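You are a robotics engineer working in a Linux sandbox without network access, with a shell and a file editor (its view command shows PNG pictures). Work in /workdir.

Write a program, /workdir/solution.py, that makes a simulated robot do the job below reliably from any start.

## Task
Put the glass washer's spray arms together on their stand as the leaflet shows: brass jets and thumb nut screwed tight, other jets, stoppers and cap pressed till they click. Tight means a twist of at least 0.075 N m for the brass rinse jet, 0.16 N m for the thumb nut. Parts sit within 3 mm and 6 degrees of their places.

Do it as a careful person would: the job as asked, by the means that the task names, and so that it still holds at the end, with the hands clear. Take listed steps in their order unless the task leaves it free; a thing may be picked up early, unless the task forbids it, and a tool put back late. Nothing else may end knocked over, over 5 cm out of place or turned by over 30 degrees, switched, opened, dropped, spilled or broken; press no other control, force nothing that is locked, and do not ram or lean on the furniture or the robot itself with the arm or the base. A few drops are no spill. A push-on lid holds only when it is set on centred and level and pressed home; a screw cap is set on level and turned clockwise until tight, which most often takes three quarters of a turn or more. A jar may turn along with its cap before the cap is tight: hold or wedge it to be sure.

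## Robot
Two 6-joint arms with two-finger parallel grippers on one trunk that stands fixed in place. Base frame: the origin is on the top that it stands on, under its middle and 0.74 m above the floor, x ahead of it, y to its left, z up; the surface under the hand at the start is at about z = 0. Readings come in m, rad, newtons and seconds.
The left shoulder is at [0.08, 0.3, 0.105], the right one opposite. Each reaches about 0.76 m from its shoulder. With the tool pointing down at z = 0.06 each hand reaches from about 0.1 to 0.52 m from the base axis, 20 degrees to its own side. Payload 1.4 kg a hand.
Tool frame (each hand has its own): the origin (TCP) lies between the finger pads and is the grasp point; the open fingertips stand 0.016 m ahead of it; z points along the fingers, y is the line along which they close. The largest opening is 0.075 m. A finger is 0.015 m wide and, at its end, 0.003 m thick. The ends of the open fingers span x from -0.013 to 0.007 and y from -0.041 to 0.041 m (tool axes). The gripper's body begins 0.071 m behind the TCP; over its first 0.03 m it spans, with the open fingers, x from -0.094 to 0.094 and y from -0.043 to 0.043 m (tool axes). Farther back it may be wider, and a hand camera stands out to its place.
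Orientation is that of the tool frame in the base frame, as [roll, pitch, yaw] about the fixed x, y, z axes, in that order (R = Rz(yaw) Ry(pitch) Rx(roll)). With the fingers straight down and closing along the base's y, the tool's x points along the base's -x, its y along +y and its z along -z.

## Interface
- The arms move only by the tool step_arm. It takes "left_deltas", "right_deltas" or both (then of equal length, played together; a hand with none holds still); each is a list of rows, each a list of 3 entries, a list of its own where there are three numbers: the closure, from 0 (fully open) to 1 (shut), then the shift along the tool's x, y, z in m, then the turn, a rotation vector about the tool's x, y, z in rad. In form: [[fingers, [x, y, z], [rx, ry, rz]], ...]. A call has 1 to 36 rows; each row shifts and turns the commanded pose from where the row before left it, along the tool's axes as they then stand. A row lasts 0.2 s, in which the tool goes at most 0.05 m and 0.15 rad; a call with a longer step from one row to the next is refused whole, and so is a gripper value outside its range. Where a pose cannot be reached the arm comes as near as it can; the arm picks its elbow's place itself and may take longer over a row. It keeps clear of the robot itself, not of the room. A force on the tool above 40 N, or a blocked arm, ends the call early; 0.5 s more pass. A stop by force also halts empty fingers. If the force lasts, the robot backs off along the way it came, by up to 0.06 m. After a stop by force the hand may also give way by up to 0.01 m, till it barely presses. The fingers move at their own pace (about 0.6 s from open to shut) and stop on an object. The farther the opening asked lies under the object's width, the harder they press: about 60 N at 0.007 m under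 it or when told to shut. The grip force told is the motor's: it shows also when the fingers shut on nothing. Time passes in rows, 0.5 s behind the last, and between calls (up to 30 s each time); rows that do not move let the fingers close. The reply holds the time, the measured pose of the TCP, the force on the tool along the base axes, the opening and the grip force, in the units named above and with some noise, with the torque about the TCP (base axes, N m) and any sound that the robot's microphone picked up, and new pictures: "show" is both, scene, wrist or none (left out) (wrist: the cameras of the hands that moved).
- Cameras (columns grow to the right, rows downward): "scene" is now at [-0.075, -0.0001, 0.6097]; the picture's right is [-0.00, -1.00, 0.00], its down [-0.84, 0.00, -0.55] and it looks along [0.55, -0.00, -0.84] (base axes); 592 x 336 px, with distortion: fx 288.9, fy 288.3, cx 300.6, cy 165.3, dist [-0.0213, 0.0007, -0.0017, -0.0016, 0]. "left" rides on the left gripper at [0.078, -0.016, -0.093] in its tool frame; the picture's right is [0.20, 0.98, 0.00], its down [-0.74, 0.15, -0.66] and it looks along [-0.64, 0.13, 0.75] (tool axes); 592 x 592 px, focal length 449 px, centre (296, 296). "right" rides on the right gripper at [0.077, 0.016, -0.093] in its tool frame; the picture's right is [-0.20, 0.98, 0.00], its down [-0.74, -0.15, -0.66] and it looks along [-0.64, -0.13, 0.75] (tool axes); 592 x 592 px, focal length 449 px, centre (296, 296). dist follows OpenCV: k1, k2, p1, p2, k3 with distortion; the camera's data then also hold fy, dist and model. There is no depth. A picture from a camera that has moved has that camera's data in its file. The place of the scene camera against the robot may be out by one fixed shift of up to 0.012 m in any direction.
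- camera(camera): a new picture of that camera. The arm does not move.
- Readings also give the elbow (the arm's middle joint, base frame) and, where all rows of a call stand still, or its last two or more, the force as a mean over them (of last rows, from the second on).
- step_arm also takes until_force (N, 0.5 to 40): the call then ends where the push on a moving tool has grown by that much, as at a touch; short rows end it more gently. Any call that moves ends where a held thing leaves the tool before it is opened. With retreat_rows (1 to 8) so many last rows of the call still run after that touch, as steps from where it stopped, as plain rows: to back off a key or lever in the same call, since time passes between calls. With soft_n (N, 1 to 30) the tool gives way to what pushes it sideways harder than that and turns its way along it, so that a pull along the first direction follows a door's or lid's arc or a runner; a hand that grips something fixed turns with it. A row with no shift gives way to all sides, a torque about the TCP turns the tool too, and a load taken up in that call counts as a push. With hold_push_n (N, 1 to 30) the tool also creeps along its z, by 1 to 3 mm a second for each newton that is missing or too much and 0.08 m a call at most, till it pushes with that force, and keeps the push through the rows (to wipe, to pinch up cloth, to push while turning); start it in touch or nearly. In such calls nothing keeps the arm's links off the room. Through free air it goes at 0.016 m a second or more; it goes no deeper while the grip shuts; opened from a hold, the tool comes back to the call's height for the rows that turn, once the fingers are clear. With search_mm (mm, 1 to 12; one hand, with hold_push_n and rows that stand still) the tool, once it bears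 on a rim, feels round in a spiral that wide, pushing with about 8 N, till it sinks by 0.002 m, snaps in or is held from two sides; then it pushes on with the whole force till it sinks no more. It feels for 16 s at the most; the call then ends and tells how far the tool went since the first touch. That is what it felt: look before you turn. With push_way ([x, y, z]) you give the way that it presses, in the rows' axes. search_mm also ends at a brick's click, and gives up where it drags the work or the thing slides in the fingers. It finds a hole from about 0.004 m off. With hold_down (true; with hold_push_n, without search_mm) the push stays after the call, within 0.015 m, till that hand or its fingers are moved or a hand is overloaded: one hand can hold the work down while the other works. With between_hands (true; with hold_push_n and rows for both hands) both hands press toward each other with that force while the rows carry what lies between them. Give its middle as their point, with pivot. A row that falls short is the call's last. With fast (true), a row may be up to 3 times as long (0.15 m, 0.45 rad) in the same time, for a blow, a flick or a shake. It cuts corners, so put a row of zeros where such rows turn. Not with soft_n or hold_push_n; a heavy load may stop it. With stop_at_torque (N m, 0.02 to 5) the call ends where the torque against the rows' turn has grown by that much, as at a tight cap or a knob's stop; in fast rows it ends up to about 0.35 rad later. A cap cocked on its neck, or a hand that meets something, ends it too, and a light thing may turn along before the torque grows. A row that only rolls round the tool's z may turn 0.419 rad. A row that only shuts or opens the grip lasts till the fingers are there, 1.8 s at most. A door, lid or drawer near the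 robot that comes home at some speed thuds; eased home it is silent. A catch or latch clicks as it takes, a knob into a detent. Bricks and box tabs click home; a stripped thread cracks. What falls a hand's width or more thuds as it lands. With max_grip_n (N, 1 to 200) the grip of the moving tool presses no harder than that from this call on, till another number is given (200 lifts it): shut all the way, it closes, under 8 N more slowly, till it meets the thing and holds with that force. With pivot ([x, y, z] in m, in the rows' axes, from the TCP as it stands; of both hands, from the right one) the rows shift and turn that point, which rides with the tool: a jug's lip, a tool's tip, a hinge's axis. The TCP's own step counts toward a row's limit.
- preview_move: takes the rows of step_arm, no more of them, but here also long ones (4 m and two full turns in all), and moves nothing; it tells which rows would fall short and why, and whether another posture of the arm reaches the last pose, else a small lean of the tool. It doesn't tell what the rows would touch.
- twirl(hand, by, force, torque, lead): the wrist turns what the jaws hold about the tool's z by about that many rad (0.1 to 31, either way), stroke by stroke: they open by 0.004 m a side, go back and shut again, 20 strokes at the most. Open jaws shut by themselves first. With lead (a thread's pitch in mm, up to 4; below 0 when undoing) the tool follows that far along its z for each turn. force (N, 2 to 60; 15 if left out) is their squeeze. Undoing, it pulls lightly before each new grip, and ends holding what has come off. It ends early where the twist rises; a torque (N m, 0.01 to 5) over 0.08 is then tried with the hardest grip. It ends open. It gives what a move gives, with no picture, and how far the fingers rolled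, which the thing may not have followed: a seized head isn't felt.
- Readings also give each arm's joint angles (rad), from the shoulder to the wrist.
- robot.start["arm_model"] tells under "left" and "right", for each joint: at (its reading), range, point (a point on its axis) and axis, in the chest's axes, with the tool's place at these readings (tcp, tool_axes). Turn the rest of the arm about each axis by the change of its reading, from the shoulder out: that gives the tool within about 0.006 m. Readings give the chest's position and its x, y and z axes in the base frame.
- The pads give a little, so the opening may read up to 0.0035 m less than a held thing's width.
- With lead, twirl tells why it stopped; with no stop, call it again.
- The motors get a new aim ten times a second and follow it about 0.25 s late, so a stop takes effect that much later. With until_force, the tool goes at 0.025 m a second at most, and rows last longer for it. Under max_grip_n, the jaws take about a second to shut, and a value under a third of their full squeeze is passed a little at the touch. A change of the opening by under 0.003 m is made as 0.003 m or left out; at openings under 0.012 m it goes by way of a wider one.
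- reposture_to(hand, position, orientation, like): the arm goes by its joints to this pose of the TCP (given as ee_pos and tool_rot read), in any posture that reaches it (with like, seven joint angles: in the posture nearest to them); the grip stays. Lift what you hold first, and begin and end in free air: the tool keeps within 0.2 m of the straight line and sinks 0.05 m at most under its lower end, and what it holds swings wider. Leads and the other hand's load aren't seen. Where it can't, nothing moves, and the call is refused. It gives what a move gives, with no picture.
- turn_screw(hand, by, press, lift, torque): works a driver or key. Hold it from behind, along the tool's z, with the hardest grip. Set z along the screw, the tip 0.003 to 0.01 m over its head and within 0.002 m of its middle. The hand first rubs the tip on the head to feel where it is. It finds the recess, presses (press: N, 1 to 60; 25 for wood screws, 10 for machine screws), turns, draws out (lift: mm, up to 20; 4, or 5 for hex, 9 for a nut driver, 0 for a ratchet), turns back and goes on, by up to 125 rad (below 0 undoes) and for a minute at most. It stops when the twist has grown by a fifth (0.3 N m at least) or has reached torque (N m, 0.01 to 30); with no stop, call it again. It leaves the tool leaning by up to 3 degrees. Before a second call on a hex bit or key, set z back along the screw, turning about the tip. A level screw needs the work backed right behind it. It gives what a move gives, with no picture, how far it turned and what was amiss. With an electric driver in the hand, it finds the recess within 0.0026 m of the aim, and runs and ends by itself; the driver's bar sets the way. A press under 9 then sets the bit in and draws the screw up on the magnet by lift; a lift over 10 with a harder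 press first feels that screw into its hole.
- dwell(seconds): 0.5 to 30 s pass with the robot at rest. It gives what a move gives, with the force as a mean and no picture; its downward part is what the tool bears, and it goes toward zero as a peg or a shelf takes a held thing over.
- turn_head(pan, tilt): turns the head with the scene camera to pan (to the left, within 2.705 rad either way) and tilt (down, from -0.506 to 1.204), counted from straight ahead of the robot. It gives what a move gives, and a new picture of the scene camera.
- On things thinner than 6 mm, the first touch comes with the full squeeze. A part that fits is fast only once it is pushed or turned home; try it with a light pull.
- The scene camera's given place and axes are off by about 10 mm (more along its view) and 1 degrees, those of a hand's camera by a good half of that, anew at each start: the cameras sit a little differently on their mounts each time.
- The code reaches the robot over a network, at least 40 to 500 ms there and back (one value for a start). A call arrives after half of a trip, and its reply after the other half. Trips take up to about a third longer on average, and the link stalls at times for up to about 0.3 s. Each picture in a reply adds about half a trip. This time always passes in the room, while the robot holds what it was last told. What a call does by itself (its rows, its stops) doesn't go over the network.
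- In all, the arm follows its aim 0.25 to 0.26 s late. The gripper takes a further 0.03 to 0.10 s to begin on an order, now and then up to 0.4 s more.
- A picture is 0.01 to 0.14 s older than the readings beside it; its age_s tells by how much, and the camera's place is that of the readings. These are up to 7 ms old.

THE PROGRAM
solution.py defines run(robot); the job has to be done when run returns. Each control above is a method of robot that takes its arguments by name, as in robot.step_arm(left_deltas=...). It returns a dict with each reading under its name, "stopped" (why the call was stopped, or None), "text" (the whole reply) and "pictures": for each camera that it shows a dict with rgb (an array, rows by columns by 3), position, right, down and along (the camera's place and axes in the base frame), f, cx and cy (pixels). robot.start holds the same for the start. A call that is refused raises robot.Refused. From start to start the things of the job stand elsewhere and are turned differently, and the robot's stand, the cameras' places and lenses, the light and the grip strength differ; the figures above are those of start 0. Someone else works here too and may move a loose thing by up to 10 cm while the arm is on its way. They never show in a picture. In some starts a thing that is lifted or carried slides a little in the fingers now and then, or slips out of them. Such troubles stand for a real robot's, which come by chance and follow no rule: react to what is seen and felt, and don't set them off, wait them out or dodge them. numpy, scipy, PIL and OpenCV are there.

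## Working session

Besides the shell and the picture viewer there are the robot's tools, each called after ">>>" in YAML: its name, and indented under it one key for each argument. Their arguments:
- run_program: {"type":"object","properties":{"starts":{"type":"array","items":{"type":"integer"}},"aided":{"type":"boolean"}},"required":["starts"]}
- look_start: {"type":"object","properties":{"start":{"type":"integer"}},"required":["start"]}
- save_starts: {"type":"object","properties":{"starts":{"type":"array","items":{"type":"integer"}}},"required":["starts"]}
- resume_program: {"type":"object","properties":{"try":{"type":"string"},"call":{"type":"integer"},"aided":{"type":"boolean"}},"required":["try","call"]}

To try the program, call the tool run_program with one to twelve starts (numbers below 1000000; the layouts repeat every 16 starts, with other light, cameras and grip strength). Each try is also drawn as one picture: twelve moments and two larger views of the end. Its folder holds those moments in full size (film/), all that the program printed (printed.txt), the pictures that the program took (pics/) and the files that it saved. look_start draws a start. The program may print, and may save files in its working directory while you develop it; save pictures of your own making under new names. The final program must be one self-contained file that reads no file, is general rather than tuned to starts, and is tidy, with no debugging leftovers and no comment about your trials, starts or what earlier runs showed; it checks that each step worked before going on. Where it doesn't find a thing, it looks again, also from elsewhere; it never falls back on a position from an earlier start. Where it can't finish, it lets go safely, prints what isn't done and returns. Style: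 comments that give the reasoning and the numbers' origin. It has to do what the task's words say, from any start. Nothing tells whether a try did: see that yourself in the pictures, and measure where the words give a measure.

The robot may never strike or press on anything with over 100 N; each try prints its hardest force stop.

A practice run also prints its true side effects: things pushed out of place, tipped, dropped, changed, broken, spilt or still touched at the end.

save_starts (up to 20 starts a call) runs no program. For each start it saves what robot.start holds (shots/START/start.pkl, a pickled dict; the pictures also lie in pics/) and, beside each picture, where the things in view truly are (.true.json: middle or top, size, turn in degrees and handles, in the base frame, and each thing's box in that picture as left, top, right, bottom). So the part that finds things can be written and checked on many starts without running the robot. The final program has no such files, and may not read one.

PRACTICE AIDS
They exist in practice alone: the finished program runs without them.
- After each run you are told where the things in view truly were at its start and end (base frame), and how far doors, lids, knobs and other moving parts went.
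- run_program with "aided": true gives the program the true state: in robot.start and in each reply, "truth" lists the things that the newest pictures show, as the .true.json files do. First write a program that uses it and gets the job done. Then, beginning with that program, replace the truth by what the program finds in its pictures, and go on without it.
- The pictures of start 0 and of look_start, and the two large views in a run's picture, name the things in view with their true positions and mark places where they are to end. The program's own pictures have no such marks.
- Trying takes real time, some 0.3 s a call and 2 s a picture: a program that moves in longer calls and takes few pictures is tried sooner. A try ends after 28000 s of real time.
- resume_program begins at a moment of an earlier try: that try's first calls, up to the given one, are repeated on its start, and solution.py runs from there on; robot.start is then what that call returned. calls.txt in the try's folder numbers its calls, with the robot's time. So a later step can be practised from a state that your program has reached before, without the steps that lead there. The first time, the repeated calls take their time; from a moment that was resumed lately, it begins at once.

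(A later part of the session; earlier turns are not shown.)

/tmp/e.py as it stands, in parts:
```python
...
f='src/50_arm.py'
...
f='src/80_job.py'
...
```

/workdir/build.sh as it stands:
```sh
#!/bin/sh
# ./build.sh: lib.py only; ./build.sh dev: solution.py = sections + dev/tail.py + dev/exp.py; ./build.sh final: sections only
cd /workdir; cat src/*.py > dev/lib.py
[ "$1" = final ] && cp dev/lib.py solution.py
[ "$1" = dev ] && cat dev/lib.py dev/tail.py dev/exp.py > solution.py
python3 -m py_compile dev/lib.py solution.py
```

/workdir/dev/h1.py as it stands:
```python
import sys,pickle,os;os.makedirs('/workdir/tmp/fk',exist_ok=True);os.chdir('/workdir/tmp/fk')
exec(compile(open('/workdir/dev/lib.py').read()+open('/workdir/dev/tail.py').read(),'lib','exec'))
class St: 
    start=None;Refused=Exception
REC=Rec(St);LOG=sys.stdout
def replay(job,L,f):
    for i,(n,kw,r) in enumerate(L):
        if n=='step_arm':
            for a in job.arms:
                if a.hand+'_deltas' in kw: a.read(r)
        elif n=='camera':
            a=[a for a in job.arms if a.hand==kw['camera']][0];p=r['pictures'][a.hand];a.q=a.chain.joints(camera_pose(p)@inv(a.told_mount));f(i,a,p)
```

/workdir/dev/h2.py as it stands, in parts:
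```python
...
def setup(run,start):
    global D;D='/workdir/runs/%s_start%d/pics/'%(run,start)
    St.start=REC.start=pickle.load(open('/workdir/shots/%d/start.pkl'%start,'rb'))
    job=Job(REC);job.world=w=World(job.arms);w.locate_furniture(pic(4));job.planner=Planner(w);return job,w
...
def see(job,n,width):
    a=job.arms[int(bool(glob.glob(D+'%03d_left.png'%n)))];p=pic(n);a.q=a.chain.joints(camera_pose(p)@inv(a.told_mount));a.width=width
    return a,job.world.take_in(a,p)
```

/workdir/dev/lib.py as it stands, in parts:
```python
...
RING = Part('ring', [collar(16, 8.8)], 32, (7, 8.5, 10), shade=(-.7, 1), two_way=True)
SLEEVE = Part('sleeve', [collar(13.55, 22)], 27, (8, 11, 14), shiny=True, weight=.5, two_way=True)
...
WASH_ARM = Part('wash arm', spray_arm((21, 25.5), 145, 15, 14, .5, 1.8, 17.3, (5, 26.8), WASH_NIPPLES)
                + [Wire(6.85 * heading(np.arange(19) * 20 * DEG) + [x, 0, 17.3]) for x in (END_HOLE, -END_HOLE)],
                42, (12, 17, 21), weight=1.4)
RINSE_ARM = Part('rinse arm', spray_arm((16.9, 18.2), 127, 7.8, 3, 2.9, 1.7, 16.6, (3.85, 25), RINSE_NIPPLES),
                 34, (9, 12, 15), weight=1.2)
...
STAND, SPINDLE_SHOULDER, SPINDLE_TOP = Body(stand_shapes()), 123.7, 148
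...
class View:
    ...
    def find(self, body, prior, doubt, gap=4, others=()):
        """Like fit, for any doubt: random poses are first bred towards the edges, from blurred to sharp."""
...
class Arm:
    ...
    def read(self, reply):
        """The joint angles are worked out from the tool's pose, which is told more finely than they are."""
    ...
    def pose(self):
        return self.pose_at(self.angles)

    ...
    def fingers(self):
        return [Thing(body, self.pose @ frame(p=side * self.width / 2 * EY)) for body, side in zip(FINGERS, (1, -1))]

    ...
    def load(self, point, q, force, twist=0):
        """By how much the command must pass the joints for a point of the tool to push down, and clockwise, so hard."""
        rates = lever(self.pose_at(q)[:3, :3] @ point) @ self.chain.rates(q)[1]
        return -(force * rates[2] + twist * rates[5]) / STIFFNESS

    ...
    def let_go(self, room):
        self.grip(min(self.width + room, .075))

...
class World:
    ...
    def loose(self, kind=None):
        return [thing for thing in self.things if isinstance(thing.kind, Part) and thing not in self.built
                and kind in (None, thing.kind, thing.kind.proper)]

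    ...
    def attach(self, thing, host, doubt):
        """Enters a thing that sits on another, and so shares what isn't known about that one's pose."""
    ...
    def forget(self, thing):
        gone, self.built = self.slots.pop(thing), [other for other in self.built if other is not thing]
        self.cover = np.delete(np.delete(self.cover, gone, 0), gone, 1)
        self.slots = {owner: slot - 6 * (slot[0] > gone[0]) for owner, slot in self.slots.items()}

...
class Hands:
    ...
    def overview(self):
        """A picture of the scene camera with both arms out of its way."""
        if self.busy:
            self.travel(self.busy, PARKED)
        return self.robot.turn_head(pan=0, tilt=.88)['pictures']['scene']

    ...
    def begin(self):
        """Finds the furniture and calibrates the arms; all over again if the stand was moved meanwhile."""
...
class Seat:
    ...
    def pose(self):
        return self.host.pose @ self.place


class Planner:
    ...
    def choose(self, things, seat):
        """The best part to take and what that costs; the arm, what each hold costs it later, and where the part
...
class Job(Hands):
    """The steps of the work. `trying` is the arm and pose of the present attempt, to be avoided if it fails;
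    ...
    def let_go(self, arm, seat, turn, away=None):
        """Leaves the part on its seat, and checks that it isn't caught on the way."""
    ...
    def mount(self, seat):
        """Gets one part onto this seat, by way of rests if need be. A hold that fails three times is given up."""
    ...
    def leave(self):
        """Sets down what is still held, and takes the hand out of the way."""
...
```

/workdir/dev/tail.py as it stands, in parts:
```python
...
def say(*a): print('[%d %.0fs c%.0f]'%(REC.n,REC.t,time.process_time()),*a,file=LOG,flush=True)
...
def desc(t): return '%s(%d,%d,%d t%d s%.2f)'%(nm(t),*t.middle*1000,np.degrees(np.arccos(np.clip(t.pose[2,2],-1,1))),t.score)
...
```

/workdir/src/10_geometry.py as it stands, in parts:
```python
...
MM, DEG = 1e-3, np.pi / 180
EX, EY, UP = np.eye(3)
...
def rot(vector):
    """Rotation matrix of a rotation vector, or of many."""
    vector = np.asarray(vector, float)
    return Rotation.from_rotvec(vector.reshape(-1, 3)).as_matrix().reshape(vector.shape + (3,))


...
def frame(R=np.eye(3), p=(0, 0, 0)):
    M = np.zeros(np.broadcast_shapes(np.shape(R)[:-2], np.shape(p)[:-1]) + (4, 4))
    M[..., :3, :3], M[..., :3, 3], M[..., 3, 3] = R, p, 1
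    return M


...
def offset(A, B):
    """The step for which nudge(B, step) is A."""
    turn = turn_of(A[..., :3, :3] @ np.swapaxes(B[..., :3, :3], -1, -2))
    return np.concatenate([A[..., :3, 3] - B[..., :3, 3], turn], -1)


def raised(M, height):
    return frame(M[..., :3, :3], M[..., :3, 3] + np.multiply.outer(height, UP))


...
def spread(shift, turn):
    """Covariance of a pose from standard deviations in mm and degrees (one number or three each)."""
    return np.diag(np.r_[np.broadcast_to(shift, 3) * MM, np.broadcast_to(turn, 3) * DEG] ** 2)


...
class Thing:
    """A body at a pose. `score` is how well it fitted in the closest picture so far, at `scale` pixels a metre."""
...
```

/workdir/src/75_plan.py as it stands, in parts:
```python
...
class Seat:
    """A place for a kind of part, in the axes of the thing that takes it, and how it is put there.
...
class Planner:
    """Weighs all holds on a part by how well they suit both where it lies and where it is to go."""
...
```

```bash
cd /workdir; cat src/70_hands.py; sed -n 1,110p src/50_arm.py
```

```text
# ---------------------------------------------------------------- looking, reaching and grasping

DOWN = np.diag([-1., 1, -1])
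PAD = np.array([1.5, 0, 11]) * MM  # the middle of the pads, 5 mm short of their tips
LEANS = np.arange(-170, 181, 10) * DEG
SPINS = np.arange(24) * 15 * DEG
ROOM = 12 * MM  # by which the fingers open wider than a part
PARKED = np.array([-1.05, .05, 1.3, 1.25, np.pi / 2, 0])  # high, and turned out to the arm's own side
HOVER = 12 * MM  # from this far above its host a held part doesn't hide it from the camera


def attitude(yaw, lean):
    """The tool's axes: straight down, leant so that the camera sinks, and turned about the upright."""
    return rot(np.multiply.outer(yaw, UP)) @ rot(np.multiply.outer(lean, -EY)) @ DOWN


@functools.cache
def holds(kind):
    """Each lean and grip height for this kind of part, and the tool's poses on the part for them at each spin."""
    leans, grips = np.array(list(itertools.product(LEANS, kind.grips))).T
    R = attitude(SPINS, leans[:, None])
    return leans, grips, frame(R, grips[:, None, None] * UP - R @ PAD)


class Hands:
    """Both arms at work in the world: safe travel, search, and picking and putting parts."""

    def __init__(self, robot):
        self.robot, self.arms = robot, [Arm(robot, hand) for hand in ('right', 'left')]
        self.world = self.busy = None

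    def look(self, arm, near=None, within=.06):
        """Takes in a picture of this hand's camera, and searches it for parts about a place."""
        view = self.world.take_in(arm, arm.picture())
        if near is not None:
            self.world.search(view, near, within)
        return view

    def on_spindle(self, pose):
        return norm((pose - self.world.stand.pose)[:2, 3]) < 8 * MM

    def overview(self):
        """A picture of the scene camera with both arms out of its way."""
        if self.busy:
            self.travel(self.busy, PARKED)
        return self.robot.turn_head(pan=0, tilt=.88)['pictures']['scene']

    def survey(self):
        picture = self.overview()
        self.world.follow_stand(picture)
        self.world.glance(picture)

    def begin(self):
        """Finds the furniture and calibrates the arms; all over again if the stand was moved meanwhile."""
        for arm in self.arms:
            high = arm.angles - [0, .3, 0, 0, 0, 0]
            arm.follow(np.vstack([np.linspace(arm.angles, high, 8), np.linspace(high, PARKED, 30)]), .04)
        picture = self.overview()
        for _ in range(3):
            self.world = World(self.arms)
            self.world.locate_furniture(picture)
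            for arm in self.arms[::-1]:
                self.calibrate(arm)
            first, picture = picture, self.overview()
            before, after = (World.sweep(View(shot), STAND).pose for shot in (first, picture))
            if norm(before[:2, 3] - after[:2, 3]) < 6 * MM and abs(np.cross(before[:3, 0], after[:3, 0])[2]) < .04:
                break
        self.world.glance(picture)

    def calibrate(self, arm):
        """Three looks at the stand, which has the clearest edges, from different postures."""
        away = self.world.stand.pose[:3, 3] - arm.chain.points[0]
        for short, swing, roll in (.05, 0, 0), (.09, -.2 * arm.side, -.7 * arm.side), (.02, .15 * arm.side, 0):
            azimuth = np.arctan2(away[1], away[0]) + swing
            place = arm.chain.points[0] * [1, 1, 0] + (norm(away[:2]) - short) * heading(azimuth) + .19 * UP
            poses = frame(rot(np.outer(np.arange(10, 50, 5) * DEG, np.cross(heading(azimuth), UP)))
                          @ attitude(azimuth + roll, 0), place)
            with contextlib.suppress(Setback):  # all later looks go on calibrating, so one may be missed
                self.travel(arm, poses[np.argmax(arm.chain.slack(arm.angles_for(poses)) > .1)])
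                self.look(arm)

    def travel(self, arm, goal, opening=None):
        """Goes to a pose, or to joint angles, by the shortest of some ever higher ways that is clear."""
        if self.busy not in (None, arm):
            self.travel(self.busy, PARKED)
        self.busy = arm
        end = arm.angles_for(goal) if goal.ndim > 1 else goal
        if arm.chain.slack(end) < .012:
            raise Setback('a pose is out of reach')
        if goal is PARKED and norm(end - arm.angles) < .1:
            return
        if arm.held:  # a part is well off its peg, its socket or the spindle before it goes sideways
            part = arm.pose @ arm.held.pose
            arm.go(arm.upwards(arm.angles, max(.025, self.on_spindle(part) * ((SPINDLE_TOP + 14) * MM - part[2, 3]))))
        points = self.world.obstacles(arm.pose_at(np.linspace(arm.angles, end, 9))[:, :3, 3], detail=0)
        ways = []
        for rise, fall, swing in itertools.product((0, .04, .1), (0, .04, .1), (0, .12, .25, .4, .6)):
            out, back = arm.upwards(arm.angles, rise), arm.upwards(end, fall)[::-1]
            share = np.linspace(0, 1, 26)[1:-1, None]
            middle = out[-1] + (back[0] - out[-1]) * (3 - 2 * share) * share ** 2
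            middle[:, 1] -= swing * np.sin(np.pi * share[:, 0]) ** .7  # the shoulder lifts the whole arm
            ways.append((rise + fall + .6 * swing, np.vstack([out, middle, back])[1:]))
        best = None
        for _, path in sorted(ways, key=lambda way: way[0]):
            q = np.vstack([arm.angles, path])
            gap = np.minimum(*arm.gaps(q, max(arm.width, opening or 0), points, self.world.floor, arm.held)[:2])
            gone = np.r_[0, np.cumsum(norm(np.diff(arm.pose_at(q)[:, :3, 3], axis=0), axis=1))]
            wanted = np.minimum(20 * MM, np.minimum(gap[0] + .1 * gone, gap[-1] + .1 * (gone[-1] - gone)) - 2 * MM)
            lack = max(0, (wanted - gap).max())
            if best is None or lack < best[0]:
                best = lack, path, gap
            if not lack:
                break
        lack, path, gap = best
        if lack and gap[1:-1].min() < min(0, gap[0], gap[-1]) - 2 * MM and not arm.held and goal is not PARKED:
            raise Setback('no way is clear')
        arm.opening = arm.opening if opening is None else opening
        trouble = arm.follow(path, np.clip(1.6 * np.minimum(gap[1:], gap[:-1]), .014, .04))
        miss = offset(arm.pose, arm.pose_at(end))  # a look and a finer move come next, so nearly there will do
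        if 'held thing' in (trouble or '') or (trouble or arm.held) and (norm(miss[:3]) > .015 or norm(miss[3:]) > .12):
            raise Setback(trouble or 'the hand is caught')

    def explore(self, found, near=None, looks=24):
        """Looks over the table until found() holds, each time from where most is to be seen that wasn't yet."""
        world = self.world
        cells = np.mgrid[-.05:.66:.02, -.8:.5:.02, .01:.02].reshape(3, -1).T
        if near is None:
            apart = np.min([norm(np.maximum(np.abs(cells - board.pose[:3, 3])[:, :2] - BOARD_HALF, 0), axis=1)
                            for board in world.boards], 0)
        else:
            apart = norm(cells - near, axis=1)
        worth = 1 / (1 + (apart / .06) ** 4)
        for thing in world.loose():  # what only the scene camera has seen may well be something else
            worth[norm(cells - thing.middle, axis=1) < .02] += 20 * (near is None and not thing.score)
        worth[cKDTree(world.obstacles(cells, world.loose() + [world.stand], 0)).query(cells)[0] < .02] *= .05
        options = []
        for arm in self.arms:
            grid = np.array([(azimuth * DEG, *reach, roll) for azimuth in range(-90, 91, 15) for roll in (0, -1.7, 1.7)
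                             for reach in ((.2, 0), (.26, 0), (.32, .1), (.39, .25), (.46, .45))])
            azimuth, radius, lean, roll = grid.T
            poses = frame(rot(lean[:, None] * np.cross(heading(azimuth), UP)) @ attitude(azimuth + roll, 0),
                          arm.chain.points[0] * [1, 1, 0] + radius[:, None] * heading(azimuth) + .14 * UP)
            q = arm.angles_for(poses)
            poses, q = poses[arm.chain.slack(q) > .06], q[arm.chain.slack(q) > .06]
            gap = arm.gaps(q, .075, world.obstacles(poses[:, :3, 3], detail=0), world.floor)[0]
            view = View(self.robot.start['pictures'][arm.hand])
            view.pose = arm.camera
            view.free[view.silhouette([Thing(body, arm.pose @ frame(p=side * .0375 * EY))
                                       for body, side in zip(FINGERS, (1, -1))] + [Thing(RAIL, arm.pose)], 22)] = 0
            view.free[:22] = view.free[-22:] = view.free[:, :22] = view.free[:, -22:] = 0
            for k in np.flatnonzero(gap > .02):
                view.pose = poses[k] @ arm.mount
                options.append((arm, q[k], view.shows(cells) & (view.scale(cells) > 1350)))
        for _ in range(looks):
            if found():
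                return True
            effort = [2 + norm((q - arm.angles) * [1.5, 1, 1, 0, 1, 1]) + 3 * (arm is not self.busy)
                      for arm, q, _ in options]
            arm, q, seen = options.pop(np.argmax(np.divide([worth @ seen for *_, seen in options], effort)))
            try:
                self.travel(arm, q, .075)
            except Setback:
                continue
            self.look(arm, arm.pose[:3, 3], 1)
            worth[seen] *= .06
        return found()


# ---------------------------------------------------------------- moving an arm

# A moving joint trails its command by a fixed angle (rad; the shoulder by more, the more it bears) and by a time (s).
FRICTION = np.array([5.5, 0, 12, 10.5, 10, 10]) * 1e-3
LAG = np.array([0, .08, .08, .22, .22, .2])
STIFFNESS = np.array([80, 80, 80, 10, 10, 10])  # N m for each rad that a joint is held back from its command
MOST_BIAS = np.array([8, 8, 20, 20, 8, 25]) * 1e-3  # by how much a joint may rest off its command, beyond friction
ROW = .2


class Setback(Exception):
    """A step went wrong in a way that a new attempt may put right."""


class Arm:
    """One arm: its readings, the estimate of how far they are off, and moves that allow for friction.

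    `error` holds a small displacement before each joint and before the tool (7 x 6), half of each joint's
    backlash (6), and what is left over near the present posture (6).
    """

    def __init__(self, robot, hand):
        self.robot, self.hand, self.chain = robot, hand, Chain(robot.start, hand)
        self.side = 1 if hand == 'left' else -1
        self.uncalibrate()
        self.play = np.zeros(6)  # -1 to 1: where each joint is in its backlash
        self.opening, self.held, self.q, self.heard = .075, None, None, ''
        self.read(robot.start)
        self.command, self.bias, self.adrift, self.looked_from = self.q, np.zeros(6), False, self.q
        view = View(robot.start['pictures'][hand])
        self.told_mount, self.mount = inv(self.chain.tool(self.q)) @ view.pose, self.find_mount(view)
        eye = self.mount[:3, 3] / MM + [4, 0, -12]
        self.lens = Block(list(itertools.product((-17, 17), repeat=3)) @ self.mount[:3, :3].T + eye)
        self.sight = Block([eye, *itertools.product((8, 18), (-8, 8), (-3, 0))])
        self.rod = Block([end + corner for end in (eye, np.array([-18, 0, -115]))
                          for corner in itertools.product((-6, 6), repeat=3)])

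    def uncalibrate(self):
        self.error = np.r_[np.zeros(42), 4e-3, np.zeros(11)]
        self.correct(0)

    def doubt(self):
        """2 mm and 0.6 degrees a link and 1.2 degrees a joint add up to the 2 to 6 degrees told for the tool."""
        links = [spread(2, .6) + np.outer(*[np.r_[0, 0, 0, axis]] * 2) * .02 ** 2 for axis in self.chain.axes]
        return block_diag(*links, spread(2, .6), np.eye(6) * 2e-3 ** 2, LOCAL_DOUBT)

    def correct(self, change):
        self.error = self.error + change
        places = frame(p=[*self.chain.points, self.chain.rest[:3, 3]])
        self.bends = nudge(places, self.error[:42].reshape(7, 6) + np.outer(np.arange(7) == 6, self.error[48:]))
        self.bends = self.bends @ inv(places)

    def rates(self):
        """How the camera moves with each entry of `error`."""
        per_bend, per_joint = self.chain.rates(self.q)
        of_tool = np.hstack([*per_bend, -per_joint * self.play, per_bend[6]])
        return lever(self.camera[:3, 3] - self.pose[:3, 3]) @ of_tool

    def find_mount(self, view):
        """The camera's true place on the hand, from where the edges of the open fingers show.

        It is told to about 3.5 mm across the view and 8 mm along it; the search goes four times as far.
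        """
        wires = Body([Wire((np.array(line) + [0, self.width / 2 / MM, 0]) * [1, side, 1])
                      for line in (FINGER_SIDE, FINGER_BACK) for side in (1, -1)])
        told, axes = self.chain.tool(self.q), view.pose[:3, :3]
        share = lever(told[:3, 3] - view.eye) @ np.kron(np.eye(2), axes)
        doubt = share @ spread((3.5, 3.5, 8), .45) @ share.T
        shifts = np.mgrid[-15:15.1:1.25, -15:15.1:1.25, -30:31:3].reshape(3, -1).T * MM
        poses = frame(told[:3, :3], told[:3, 3] + shifts @ axes.T)
        merit = view.cover(*view.edges(wires, told, 12, ()), poses, 3)
        fits = [view.fit(wires, M, doubt, told, reaches=(8, 5, 3, 2, 2)) for M in poses[np.argsort(-merit)[:60:4]]]
        return inv(max(fits, key=lambda fit: fit.score).pose) @ view.pose

    def read(self, reply):
        """The joint angles are worked out from the tool's pose, which is told more finely than they are."""
        axes = Rotation.from_euler('xyz', reply[self.hand + '_tool_rot']).as_matrix()
        q = self.chain.joints(frame(axes, reply[self.hand + '_ee_pos']))
        if self.q is not None:
            self.play = np.clip(self.play + (q - self.q) / 4e-3, -1, 1)
        self.q, self.reply, self.heard = q, reply, self.heard + str(reply.get('heard', ''))
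        self.width, self.torque = reply[self.hand + '_width'], reply[self.hand + '_torque']

    @property
    def angles(self):
        """The joints' angles beyond their backlash."""
        return self.q - self.error[42:48] * self.play

    @property
    def pose(self):
        return self.pose_at(self.angles)

    @property
    def camera(self):
        return self.pose @ self.mount

    def pose_at(self, angles):
        return self.chain.tool(angles, self.bends)

    def angles_for(self, M):
        """The joint angles at which the tool truly has this pose, or these poses."""
        q = self.chain.joints(M @ inv(self.pose) @ self.chain.tool(self.angles))
        for _ in range(3):
            q = np.where(np.isnan(q), self.angles, q)
            q = self.chain.joints(M @ inv(self.pose_at(q)) @ self.chain.tool(q))
        return q

    def grounded(self, poses):
        """These tool poses, raised or lowered till the held part touches the table."""
        return raised(poses, -apply(poses @ self.held.pose, self.held.kind.corners)[..., 2].min(-1))
```

```bash
cd /workdir; cat > dev/exp.py <<'E'
def experiment(robot):
    now=robot.start
    robot.start=pickle.load(open('/workdir/shots/120/start.pkl','rb'))
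    job=Job(robot)
    for a in job.arms:
        a.read(now);a.command=a.q;a.looked_from=a.q
    job.begin();job.planner=Planner(job.world);w=job.world;stand=w.stand
    say('begun',[desc(t) for t in w.loose()])
    S=lambda kind,z,turn=0:Seat(kind,'slip',stand,(0,0,z),SPINDLE_SHOULDER-z,SPINDLE_TOP-z,rot(turn*UP))
    s=S(RING,26.8);w.attach(Thing(RING,s.pose),stand,spread((.3,.3,1),(.4,.4,.6)))
    job.last_seen[WASH_ARM]=np.array([.35,.27,0])
    for n in 'fetch_fallen','rest','slip','pick','fetch':
        def wrap(f,n=n):
            def g(self,*a):
                if REC.t>520: raise RuntimeError('cap')
                say('>',n,[desc(x) for x in a if isinstance(x,Thing)]);r=f(self,*a);say('<',n,self.busy.width if self.busy else None);return r
            return g
        setattr(Job,n,wrap(getattr(Job,n)))
    job.mount(S(WASH_ARM,37.8));job.leave();job.overview()
E
./build.sh dev; grep -n "class Seat" -A22 src/75_plan.py | head -40
```

```text
10:class Seat:
11-    """A place for a kind of part, in the axes of the thing that takes it, and how it is put there.
12-
13-    The part must find its way in `depth` above the seat, and is clear of its host from `clear` on. All in mm.
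14-    """
15-
16-    def __init__(self, kind, how, host, at, depth, clear, R=np.eye(3)):
17-        self.kind, self.how, self.host, self.depth, self.clear = kind, how, host, depth * MM, clear * MM
18-        self.place = frame(R, np.array(at) * MM)
19-
20-    @property
21-    def pose(self):
22-        return self.host.pose @ self.place
23-
24-
25-class Planner:
26-    """Weighs all holds on a part by how well they suit both where it lies and where it is to go."""
27-
28-    def __init__(self, world):
29-        self.world, self.failures = world, []
30-
31-    def strain(self, arm, poses, opening, rises, points, own=None, brush=2 * MM):
32-        """What it costs to have the tool at each of these heights above each pose; infinite where it can't be.
```

>>> resume_program:
  try: "042_start120"
  call: 52

```text
start 120: the program ran to its end; ended at 486 s after 74 calls; force stops 0; side effects: none; picture: runs/044_start120/film.png
truly, at the start (base frame, m): spray arm stand middle [0.34, -0.123, 0.074], turned 90.0 degrees; bearing ring middle [0.216, 0.222, 0.013], turned 75.0 degrees; bearing ring middle [0.315, 0.112, 0.013], turned 163.0 degrees; bearing ring middle [0.303, 0.162, 0.013], turned -98.0 degrees; spacer sleeve middle [0.406, 0.344, 0.016], turned 103.0 degrees; wash arm middle [0.325, 0.285, 0.032], turned 0.0 degrees; rinse arm middle [0.325, 0.195, 0.031], turned -90.0 degrees; drive jet middle [0.389, -0.352, 0.017], turned -61.0 degrees; wash jet middle [0.415, -0.534, 0.017], turned -44.0 degrees; wash jet middle [0.201, -0.455, 0.017], turned -85.0 degrees; wash jet middle [0.333, -0.36, 0.017], turned -54.0 degrees; wash jet middle [0.273, -0.44, 0.017], turned 179.0 degrees; drive jet middle [0.27, -0.402, 0.017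], turned 66.0 degrees; end stopper middle [0.128, -0.568, 0.011], turned -63.0 degrees; end stopper middle [0.196, -0.498, 0.019], turned -131.0 degrees; brass rinse jet middle [0.349, -0.414, 0.017], turned 3.0 degrees
truly, at the end (base frame, m): spray arm stand middle [0.34, -0.123, 0.074], turned 90.0 degrees; bearing ring middle [0.217, 0.221, 0.013], turned 75.0 degrees; bearing ring middle [0.34, -0.123, 0.035], turned 131.0 degrees; bearing ring middle [0.304, 0.162, 0.013], turned -97.0 degrees; spacer sleeve middle [0.406, 0.344, 0.016], turned 103.0 degrees; wash arm middle [0.34, -0.122, 0.053], turned 90.0 degrees; rinse arm middle [0.326, 0.195, 0.031], turned -90.0 degrees; drive jet middle [0.389, -0.352, 0.017], turned -61.0 degrees; wash jet middle [0.415, -0.534, 0.017], turned -44.0 degrees; wash jet middle [0.201, -0.455, 0.017], turned -85.0 degrees; wash jet middle [0.333, -0.36, 0.017], turned -54.0 degrees; wash jet middle [0.273, -0.44, 0.017], turned 179.0 degrees; drive jet middle [0.27, -0.402, 0.017], turned 66.0 degrees; end stopper middle [0.128, -0.568, 0.011], turned -63.0 degrees; end stopper middle [0.196, -0.498, 0.019], turned -131.0 degrees; brass rinse jet middle [0.349, -0.414, 0.017], turned 3.0 degrees
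```

```bash
cd /workdir; cat runs/044_start120/printed.txt; cut -c1-210 runs/044_start120/log.txt | sed -n 7,60p
```

```text
[18 223s c32] begun ['rinse arm(338,194,19 t0 s0.42)', 'brass jet(336,-414,16 t0 s0.00)', 'ring(309,156,12 t0 s0.00)', 'blue jet(323,-363,16 t0 s0.00)', 'blue jet(262,-441,16 t0 s0.00)', 'blue jet(400,-535,16 t
[18 223s c32] > fetch []
[22 259s c66] look r d=[-1.7  0.8 -2.2 -0.8  0.5 -0.4] ARM_B:0.59/0.45 rinse:0.56/0.41
[26 293s c78] look l d=[ 3.6 -0.   4.6 -0.4 -0.6  0.3] rinse:0.71/0.55 ARM_B:0.59/0.57 +sleeve(419,338,13 t26 s0.56)
[28 307s c88] look l d=[ 0.   0.7  0.9 -0.3 -0.   0. ] ARM_B:0.64/0.62 rinse:0.61/0.49
[30 320s c99] look l d=[-0.9  1.4 -0.8  0.2 -0.2  0.3] ARM_B:0.63/0.61 rinse:0.53/0.44
[32 334s c106] look l d=[-1.2 -0.8  0.3 -0.1  0.1 -0. ] ARM_B:0.74/0.62 rinse:0.55/0.46
[34 347s c110] look l d=[-1.2  0.6 -1.1  0.1  0.3 -0.2] ARM_B:0.74/0.57
[36 355s c118] > fetch_fallen ['wash arm(389,253,25 t0 s0.00)']
[36 355s c119] > pick ['wash arm(389,253,25 t0 s0.00)']
[38 369s c122] look l d=[ 0.7 -0.3 -0.4 -0.  -0.1  0. ] wash :0.61/0.53 ARM_B:0.72/0.65 rinse:0.62/0.53 wash :0.71/0.59 +wash arm(386,252,30 t1 s0.00) -wash arm(387,251,29 t2 s0.00)
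[41 377s c122] < pick 0.0258
[41 377s c122] < fetch_fallen 0.0258
[41 377s c122] < fetch 0.0258
[41 377s c122] > rest []
[44 386s c124] look l d=[ 0.7  4.1 -1.6 -0.3 -0.2 -0.3] STAND:0.64/0.58 JET_B:0.55/0.44 HELD 0.69 p[ 1.7  0.  44.7] ax[ 0.  0. -1.]
[48 394s c128] look l d=[-2.5 -0.4  1.  -0.   0.  -0.1] STAND:0.67/0.54 JET_B:0.58/0.51
[48 394s c128] < rest 0.0497
[48 394s c128] > fetch []
[50 407s c144] > pick ['wash arm(204,24,19 t2 s0.57)']
[52 430s c149] look r d=[ 1.  -0.6 -0.1 -0.2  0.  -0.2] wash :0.60/0.54 ARM_B:0.69/0.59
[54 439s c150] < pick 0.0409
[54 439s c150] < fetch 0.0409
[54 439s c150] > slip []
[57 448s c152] look r d=[ 0.2  0.3  0.4  0.   0.1 -0. ] STAND:0.68/0.59 HELD 0.55 p[-1.2 -0.  29.1] ax[ 0.17 -0.01 -0.99]
[64 461s c153] look r d=[ 0.4  0.1 -0.3  0.   0.1 -0. ] STAND:0.62/0.48 HELD 0.56 p[-0.7 -0.  29.1] ax[ 0.17 -0.01 -0.99]
[67 465s c153] look r d=[-0.1 -0.1 -0.2 -0.   0.1 -0. ] STAND:0.62/0.50 HELD 0.57 p[-0.5 -0.  29.1] ax[ 0.17 -0.01 -0.99]
[72 476s c154] look r d=[-1.1  0.4  0.1  0.   0.2 -0.2] STAND:0.62/0.55 wash :0.69/0.60 JET_B:0.63/0.44
[72 476s c157] < slip 0.0511
[74 486s c157] end
```

View /workdir/runs/044_start120/film.png

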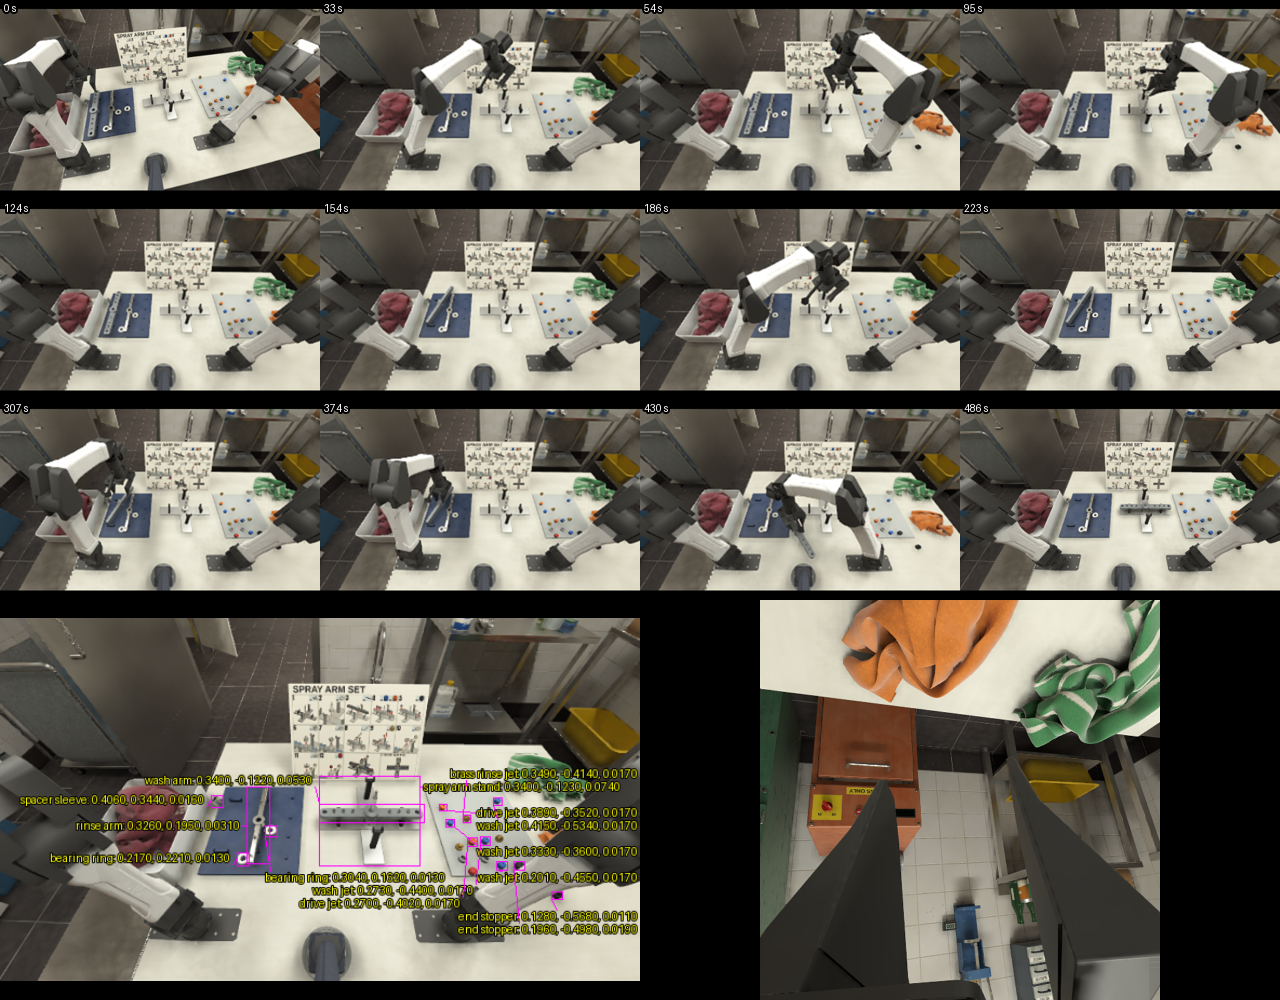

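```bash
cd /workdir; ./build.sh final; cat dev/k53.py; cat dev/h2.py; grep -n "def check_hold" -A45 src/60_world.py
```

```text
exec(open('/workdir/dev/h2.py').read())
job,w=setup('042',114)
for n in 7,9,13,18,21,23: a,v=see(job,n,.075)
st=w.stand
def put(kind,z,turn=0): return w.attach(Thing(kind,st.pose@frame(rot(turn*UP),(0,0,z*MM))),st,spread((.3,.3,1),(.4,.4,.6)))
put(RING,26.8);put(WASH_ARM,37.8);put(SLEEVE,63);put(RING,85.8)
a,v=see(job,320,.042)
seat=st.pose@frame(rot(np.pi/2*UP),(0,0,.0943));ims=[]
for n,h in (329,65.7),(335,65.7),(344,32):
    a,v=see(job,n,.033);v=View(pic(n));v.pose=a.camera
    fits=[v.find(RINSE_ARM,raised(seat@frame(rot(y*DEG*UP)),h*MM),spread(3,(2,2,2)),5,a.fingers()) for y in (-12,-8,-4,0,4,8,12)]
    f=max(fits,key=lambda f:f.score);print(n,'%.2f'%f.score,offset(f.pose,seat)*SC,[round(f.score,2) for f in fits],a.pose[:3,2]);ims.append(overlay(v,[(Thing(RINSE_ARM,f.pose),(0,255,0),a.fingers())]))
a,v=see(job,350,.0426)
for y in range(-20,21,5):
    fs=[v.find(RINSE_ARM,raised(seat@frame(rot(y*DEG*UP)),h*MM),spread((.7,.7,2),2),4,w.in_front(v,seat[:3,3],.13)) for h in (0,5,10)]
    print(y,[('%.2f'%f.score,(offset(f.pose,seat)*SC)[[2,5]].round(1)) for f in fs])
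ims.append(overlay(v,[(Thing(RINSE_ARM,seat),(0,255,0),a.fingers())]));cv2.imwrite('/workdir/tmp/m.jpg',np.hstack(ims))
pickle.dump(None,open('x','wb'))
exec(open('/workdir/dev/h1.py').read())
import json,glob
def setup(run,start):
    global D;D='/workdir/runs/%s_start%d/pics/'%(run,start)
    St.start=REC.start=pickle.load(open('/workdir/shots/%d/start.pkl'%start,'rb'))
    job=Job(REC);job.world=w=World(job.arms);w.locate_furniture(pic(4));job.planner=Planner(w);return job,w
def pic(n):
    f=glob.glob(D+'%03d_*.png'%n)[0][:-4];p=json.load(open(f+'.json'));p['rgb']=cv2.imread(f+'.png')[:,:,::-1].copy();return p
def see(job,n,width):
    a=job.arms[int(bool(glob.glob(D+'%03d_left.png'%n)))];p=pic(n);a.q=a.chain.joints(camera_pose(p)@inv(a.told_mount));a.width=width
    return a,job.world.take_in(a,p)
216:    def check_hold(self, view, arm):
217-        """Measures how the held part sits between the pads, where it may have slid or tipped since the last look."""
218-        held, turn = arm.held, np.kron(np.eye(2), arm.pose[:3, :3])
219-        others = [*arm.fingers(), self.stand, *self.built]
220-        firm, loose = spread((.3, .05, .3), (.2, 1, .2)), spread((3, .2, 3), (1, 8, 1))  # the pads allow no move in y
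221-
222-        def tried(slide, swing, handicap, spin=0):
223-            R, doubt = rot(swing * DEG * EY), turn @ (held.doubt + slide) @ turn.T
224-            swung = arm.pose @ frame(R, PAD - R @ PAD) @ held.pose @ frame(rot(spin * DEG * UP))
225-            fit = view.find(held.kind, swung, doubt, 3 + 2 * held.kind.long, others)
226-            return fit.score - handicap, fit, doubt
227-
228-        fits = [tried(firm, 0, 0), tried(loose, 0, .06)]
229-        if held.kind.long and max(entry[0] for entry in fits) < .48:  # an arm's round hub can roll between the pads
230-            rolling = spread((1.5, .2, 1.5), (.5, 2, .5)) + np.outer(*[np.r_[0, 0, 0, held.pose[:3, 2]] * 3 * DEG] * 2)
231-            fits += [tried(rolling, 0, .05, spin) for spin in range(-24, 25, 8)]
232-        if max(entry[0] for entry in fits) < .3:
233-            fits += [tried(loose, swing, .15) for swing in (-60, -45, -30, -15, 15, 30, 45, 60)]
234-        held.score, fit, doubt = max(fits, key=lambda entry: entry[0])
235-        if held.score > .3:
236-            held.pose, held.doubt = inv(arm.pose) @ fit.pose, turn.T @ inv(inv(doubt) + fit.info / 4) @ turn
237-
238-    def seeds(self, view, least):
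239-        """Places within the arms' reach where something at least that round shows, the roundest first."""
240-        step, blur, finest = (1, 0, 0) if view.owner is self.head else (3, 2, 1150)
241-        uv = np.mgrid[:view.free.shape[1]:step, :view.free.shape[0]:step].T.astype(float)
242-        points = view.ground(uv, .015)
243-        scale = view.scale(points)
244-        reach = np.min([norm(points - arm.chain.points[0], axis=2) for arm in self.arms], 0)
245-        searched = (view.free > 0) & ~view.silhouette([self.tub, self.leaflet])
246-        searched = searched[::step, ::step] & (scale > finest) & (reach < .62) & (reach > .08) & (points[..., 0] > 0)
247-        angles, merit = np.arange(14) * 2 * np.pi / 14, np.zeros(scale.shape, np.float32)
248-        for radius in 7.5 * MM, 10.5 * MM, 15.5 * MM:
249-            circle = uv[searched, None] + radius * scale[searched, None, None] * heading(angles)[:, :2]
250-            found = sample(view.field(blur), circle).reshape(len(circle), 28) @ heading(2 * angles)[:, :2].ravel() / 14
251-            merit[searched] = np.maximum(merit[searched], found)
252-        peaks = (merit > least) & (merit == cv2.dilate(merit, np.ones((7, 7))))
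253-        # A part lies on the bare table or a board; round patches of cloths and of the room have none about them.
254-        colours = view.colours[::step, ::step]
255-        bare = (norm(colours[..., :2], axis=2) < .12) & (colours[..., 2] > -.8) | (self.floor(view.ground(uv, 0)) > 0)
256-        circle = uv[peaks, None] + .022 * scale[peaks, None, None] * heading(angles)[:, :2]
257-        free = sample(view.free, circle)
258-        peaks[peaks] = (sample(bare.astype(np.float32), circle / step) * free).sum(1) > .45 * free.sum(1)
259-        return points[peaks][np.argsort(-merit[peaks])]
260-
261-    def explains(self, view, point, but=()):
```

```bash
cd /workdir; cat > dev/k55.py <<'E'
exec(open('/workdir/dev/h2.py').read())
job,w=setup('042',114)
for n in 7,9,13,18,21,23: a,v=see(job,n,.075)
st=w.stand
def put(kind,z,turn=0): return w.attach(Thing(kind,st.pose@frame(rot(turn*UP),(0,0,z*MM))),st,spread((.3,.3,1),(.4,.4,.6)))
put(RING,26.8);put(WASH_ARM,37.8);put(SLEEVE,63);put(RING,85.8)
a,v=see(job,320,.042)
seat=Seat(RINSE_ARM,'slip',st,(0,0,94.3),SPINDLE_SHOULDER-94.3,SPINDLE_TOP-94.3,rot(np.pi/2*UP))
for t in w.loose(RINSE_ARM): w.forget(t)
a,v=see(job,329,.033)
f=max([v.find(RINSE_ARM,raised(seat.pose@frame(rot(y*DEG*UP)),65.7*MM),spread(3,(2,2,2)),5,a.fingers()) for y in (-8,-4,0,4,8)],key=lambda f:f.score)
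a.held=Thing(RINSE_ARM,inv(a.pose)@f.pose);a.held.doubt=spread((.5,.15,.5),(.5,1,.5))
for n in 329,335,344:
    t0=time.time();a,v=see(job,n,.033);print(n,'%.2f'%a.held.score,offset(a.pose@a.held.pose,seat.pose)*SC,round(time.time()-t0,1))
a.let_go=lambda *x:setattr(a,'held',None);job.back_off=lambda *x:None;job.look=lambda arm,*x:see(job,350,.0426)[1]
try: job.let_go(a,seat,0);print('accepted')
except Setback as e: print(e,offset(job.stuck.pose,seat.pose)*SC)
if job.stuck:
    thing,cost,arm,after,goal=job.planner.choose([job.stuck],seat);print(cost,arm and arm.hand,goal is seat)
E
timeout 170 python3 dev/k55.py 2>&1 | tail
```

```text
329 0.52 [-5.43 -3.54 55.38  1.68  2.24  0.56] 0.7
335 0.43 [-5.4  -4.43 62.87  0.17  1.32 13.35] 1.2
344 0.43 [-3.17  2.24 28.07  1.28  1.27 13.73] 1.2
the rinse arm is caught short of its place [-0.07  0.11 11.38 -0.   -0.21 14.31]
0.05193994988038093 right True
```

```bash
cd /workdir; awk 'length>120' solution.py; python3 -m pyflakes solution.py 2>&1 | head; grep -n -i -E "say\(|save\(|open\(|start [0-9]|trial|debug" solution.py; sed -n 1,45p solution.py
```

```text
python3.13: No module named pyflakes
"""Puts the glass washer's spray arms together on their stand.

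The parts fit to within a millimetre, while the arms' readings are off by several. So every thing has a model that is
fitted to the edges in the pictures, and each fit both locates the thing and calibrates the arm that looked. Each
part is then picked up (and set down to be taken anew, if it lies badly), lined up over its seat by sight, and put on.
A step counts only when it was seen, heard or felt to have worked; otherwise it is made again.

Lengths are in metres and angles in radians unless said otherwise. Poses are 4 x 4 matrices in the base frame.
"""
import contextlib
import functools
import itertools

import cv2
import numpy as np
from numpy.linalg import inv, norm
from scipy.linalg import block_diag
from scipy.spatial import ConvexHull, cKDTree
from scipy.spatial.transform import Rotation

cv2.setNumThreads(1)
MM, DEG = 1e-3, np.pi / 180
EX, EY, UP = np.eye(3)


# ---------------------------------------------------------------- poses and shapes

def rot(vector):
    """Rotation matrix of a rotation vector, or of many."""
    vector = np.asarray(vector, float)
    return Rotation.from_rotvec(vector.reshape(-1, 3)).as_matrix().reshape(vector.shape + (3,))


def turn_of(R):
    """Rotation vector of a rotation matrix, or of many."""
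    return Rotation.from_matrix(R.reshape(-1, 3, 3)).as_rotvec().reshape(R.shape[:-1])


def frame(R=np.eye(3), p=(0, 0, 0)):
    M = np.zeros(np.broadcast_shapes(np.shape(R)[:-2], np.shape(p)[:-1]) + (4, 4))
    M[..., :3, :3], M[..., :3, 3], M[..., 3, 3] = R, p, 1
    return M


def apply(M, points):
```

```bash
cd /workdir; ./build.sh final; cp solution.py tmp/final_3.py; rm -rf tmp/src_final3; cp -r src tmp/src_final3; rm -f x; python3 - <<'E'
import ast,builtins,symtable
src=open('/workdir/solution.py').read();t=symtable.symtable(src,'s','exec')
top={s.get_name() for s in t.get_symbols() if s.is_assigned() or s.is_imported() or s.is_namespace()}|set(dir(builtins))
def walk(t):
    for s in t.get_symbols():
        if s.is_global() and s.is_referenced() and s.get_name() not in top: print('undefined',s.get_name(),t.get_name())
    for c in t.get_children(): walk(c)
walk(t);print('checked',len(src.splitlines()))
E
```

```text
checked 2315
```

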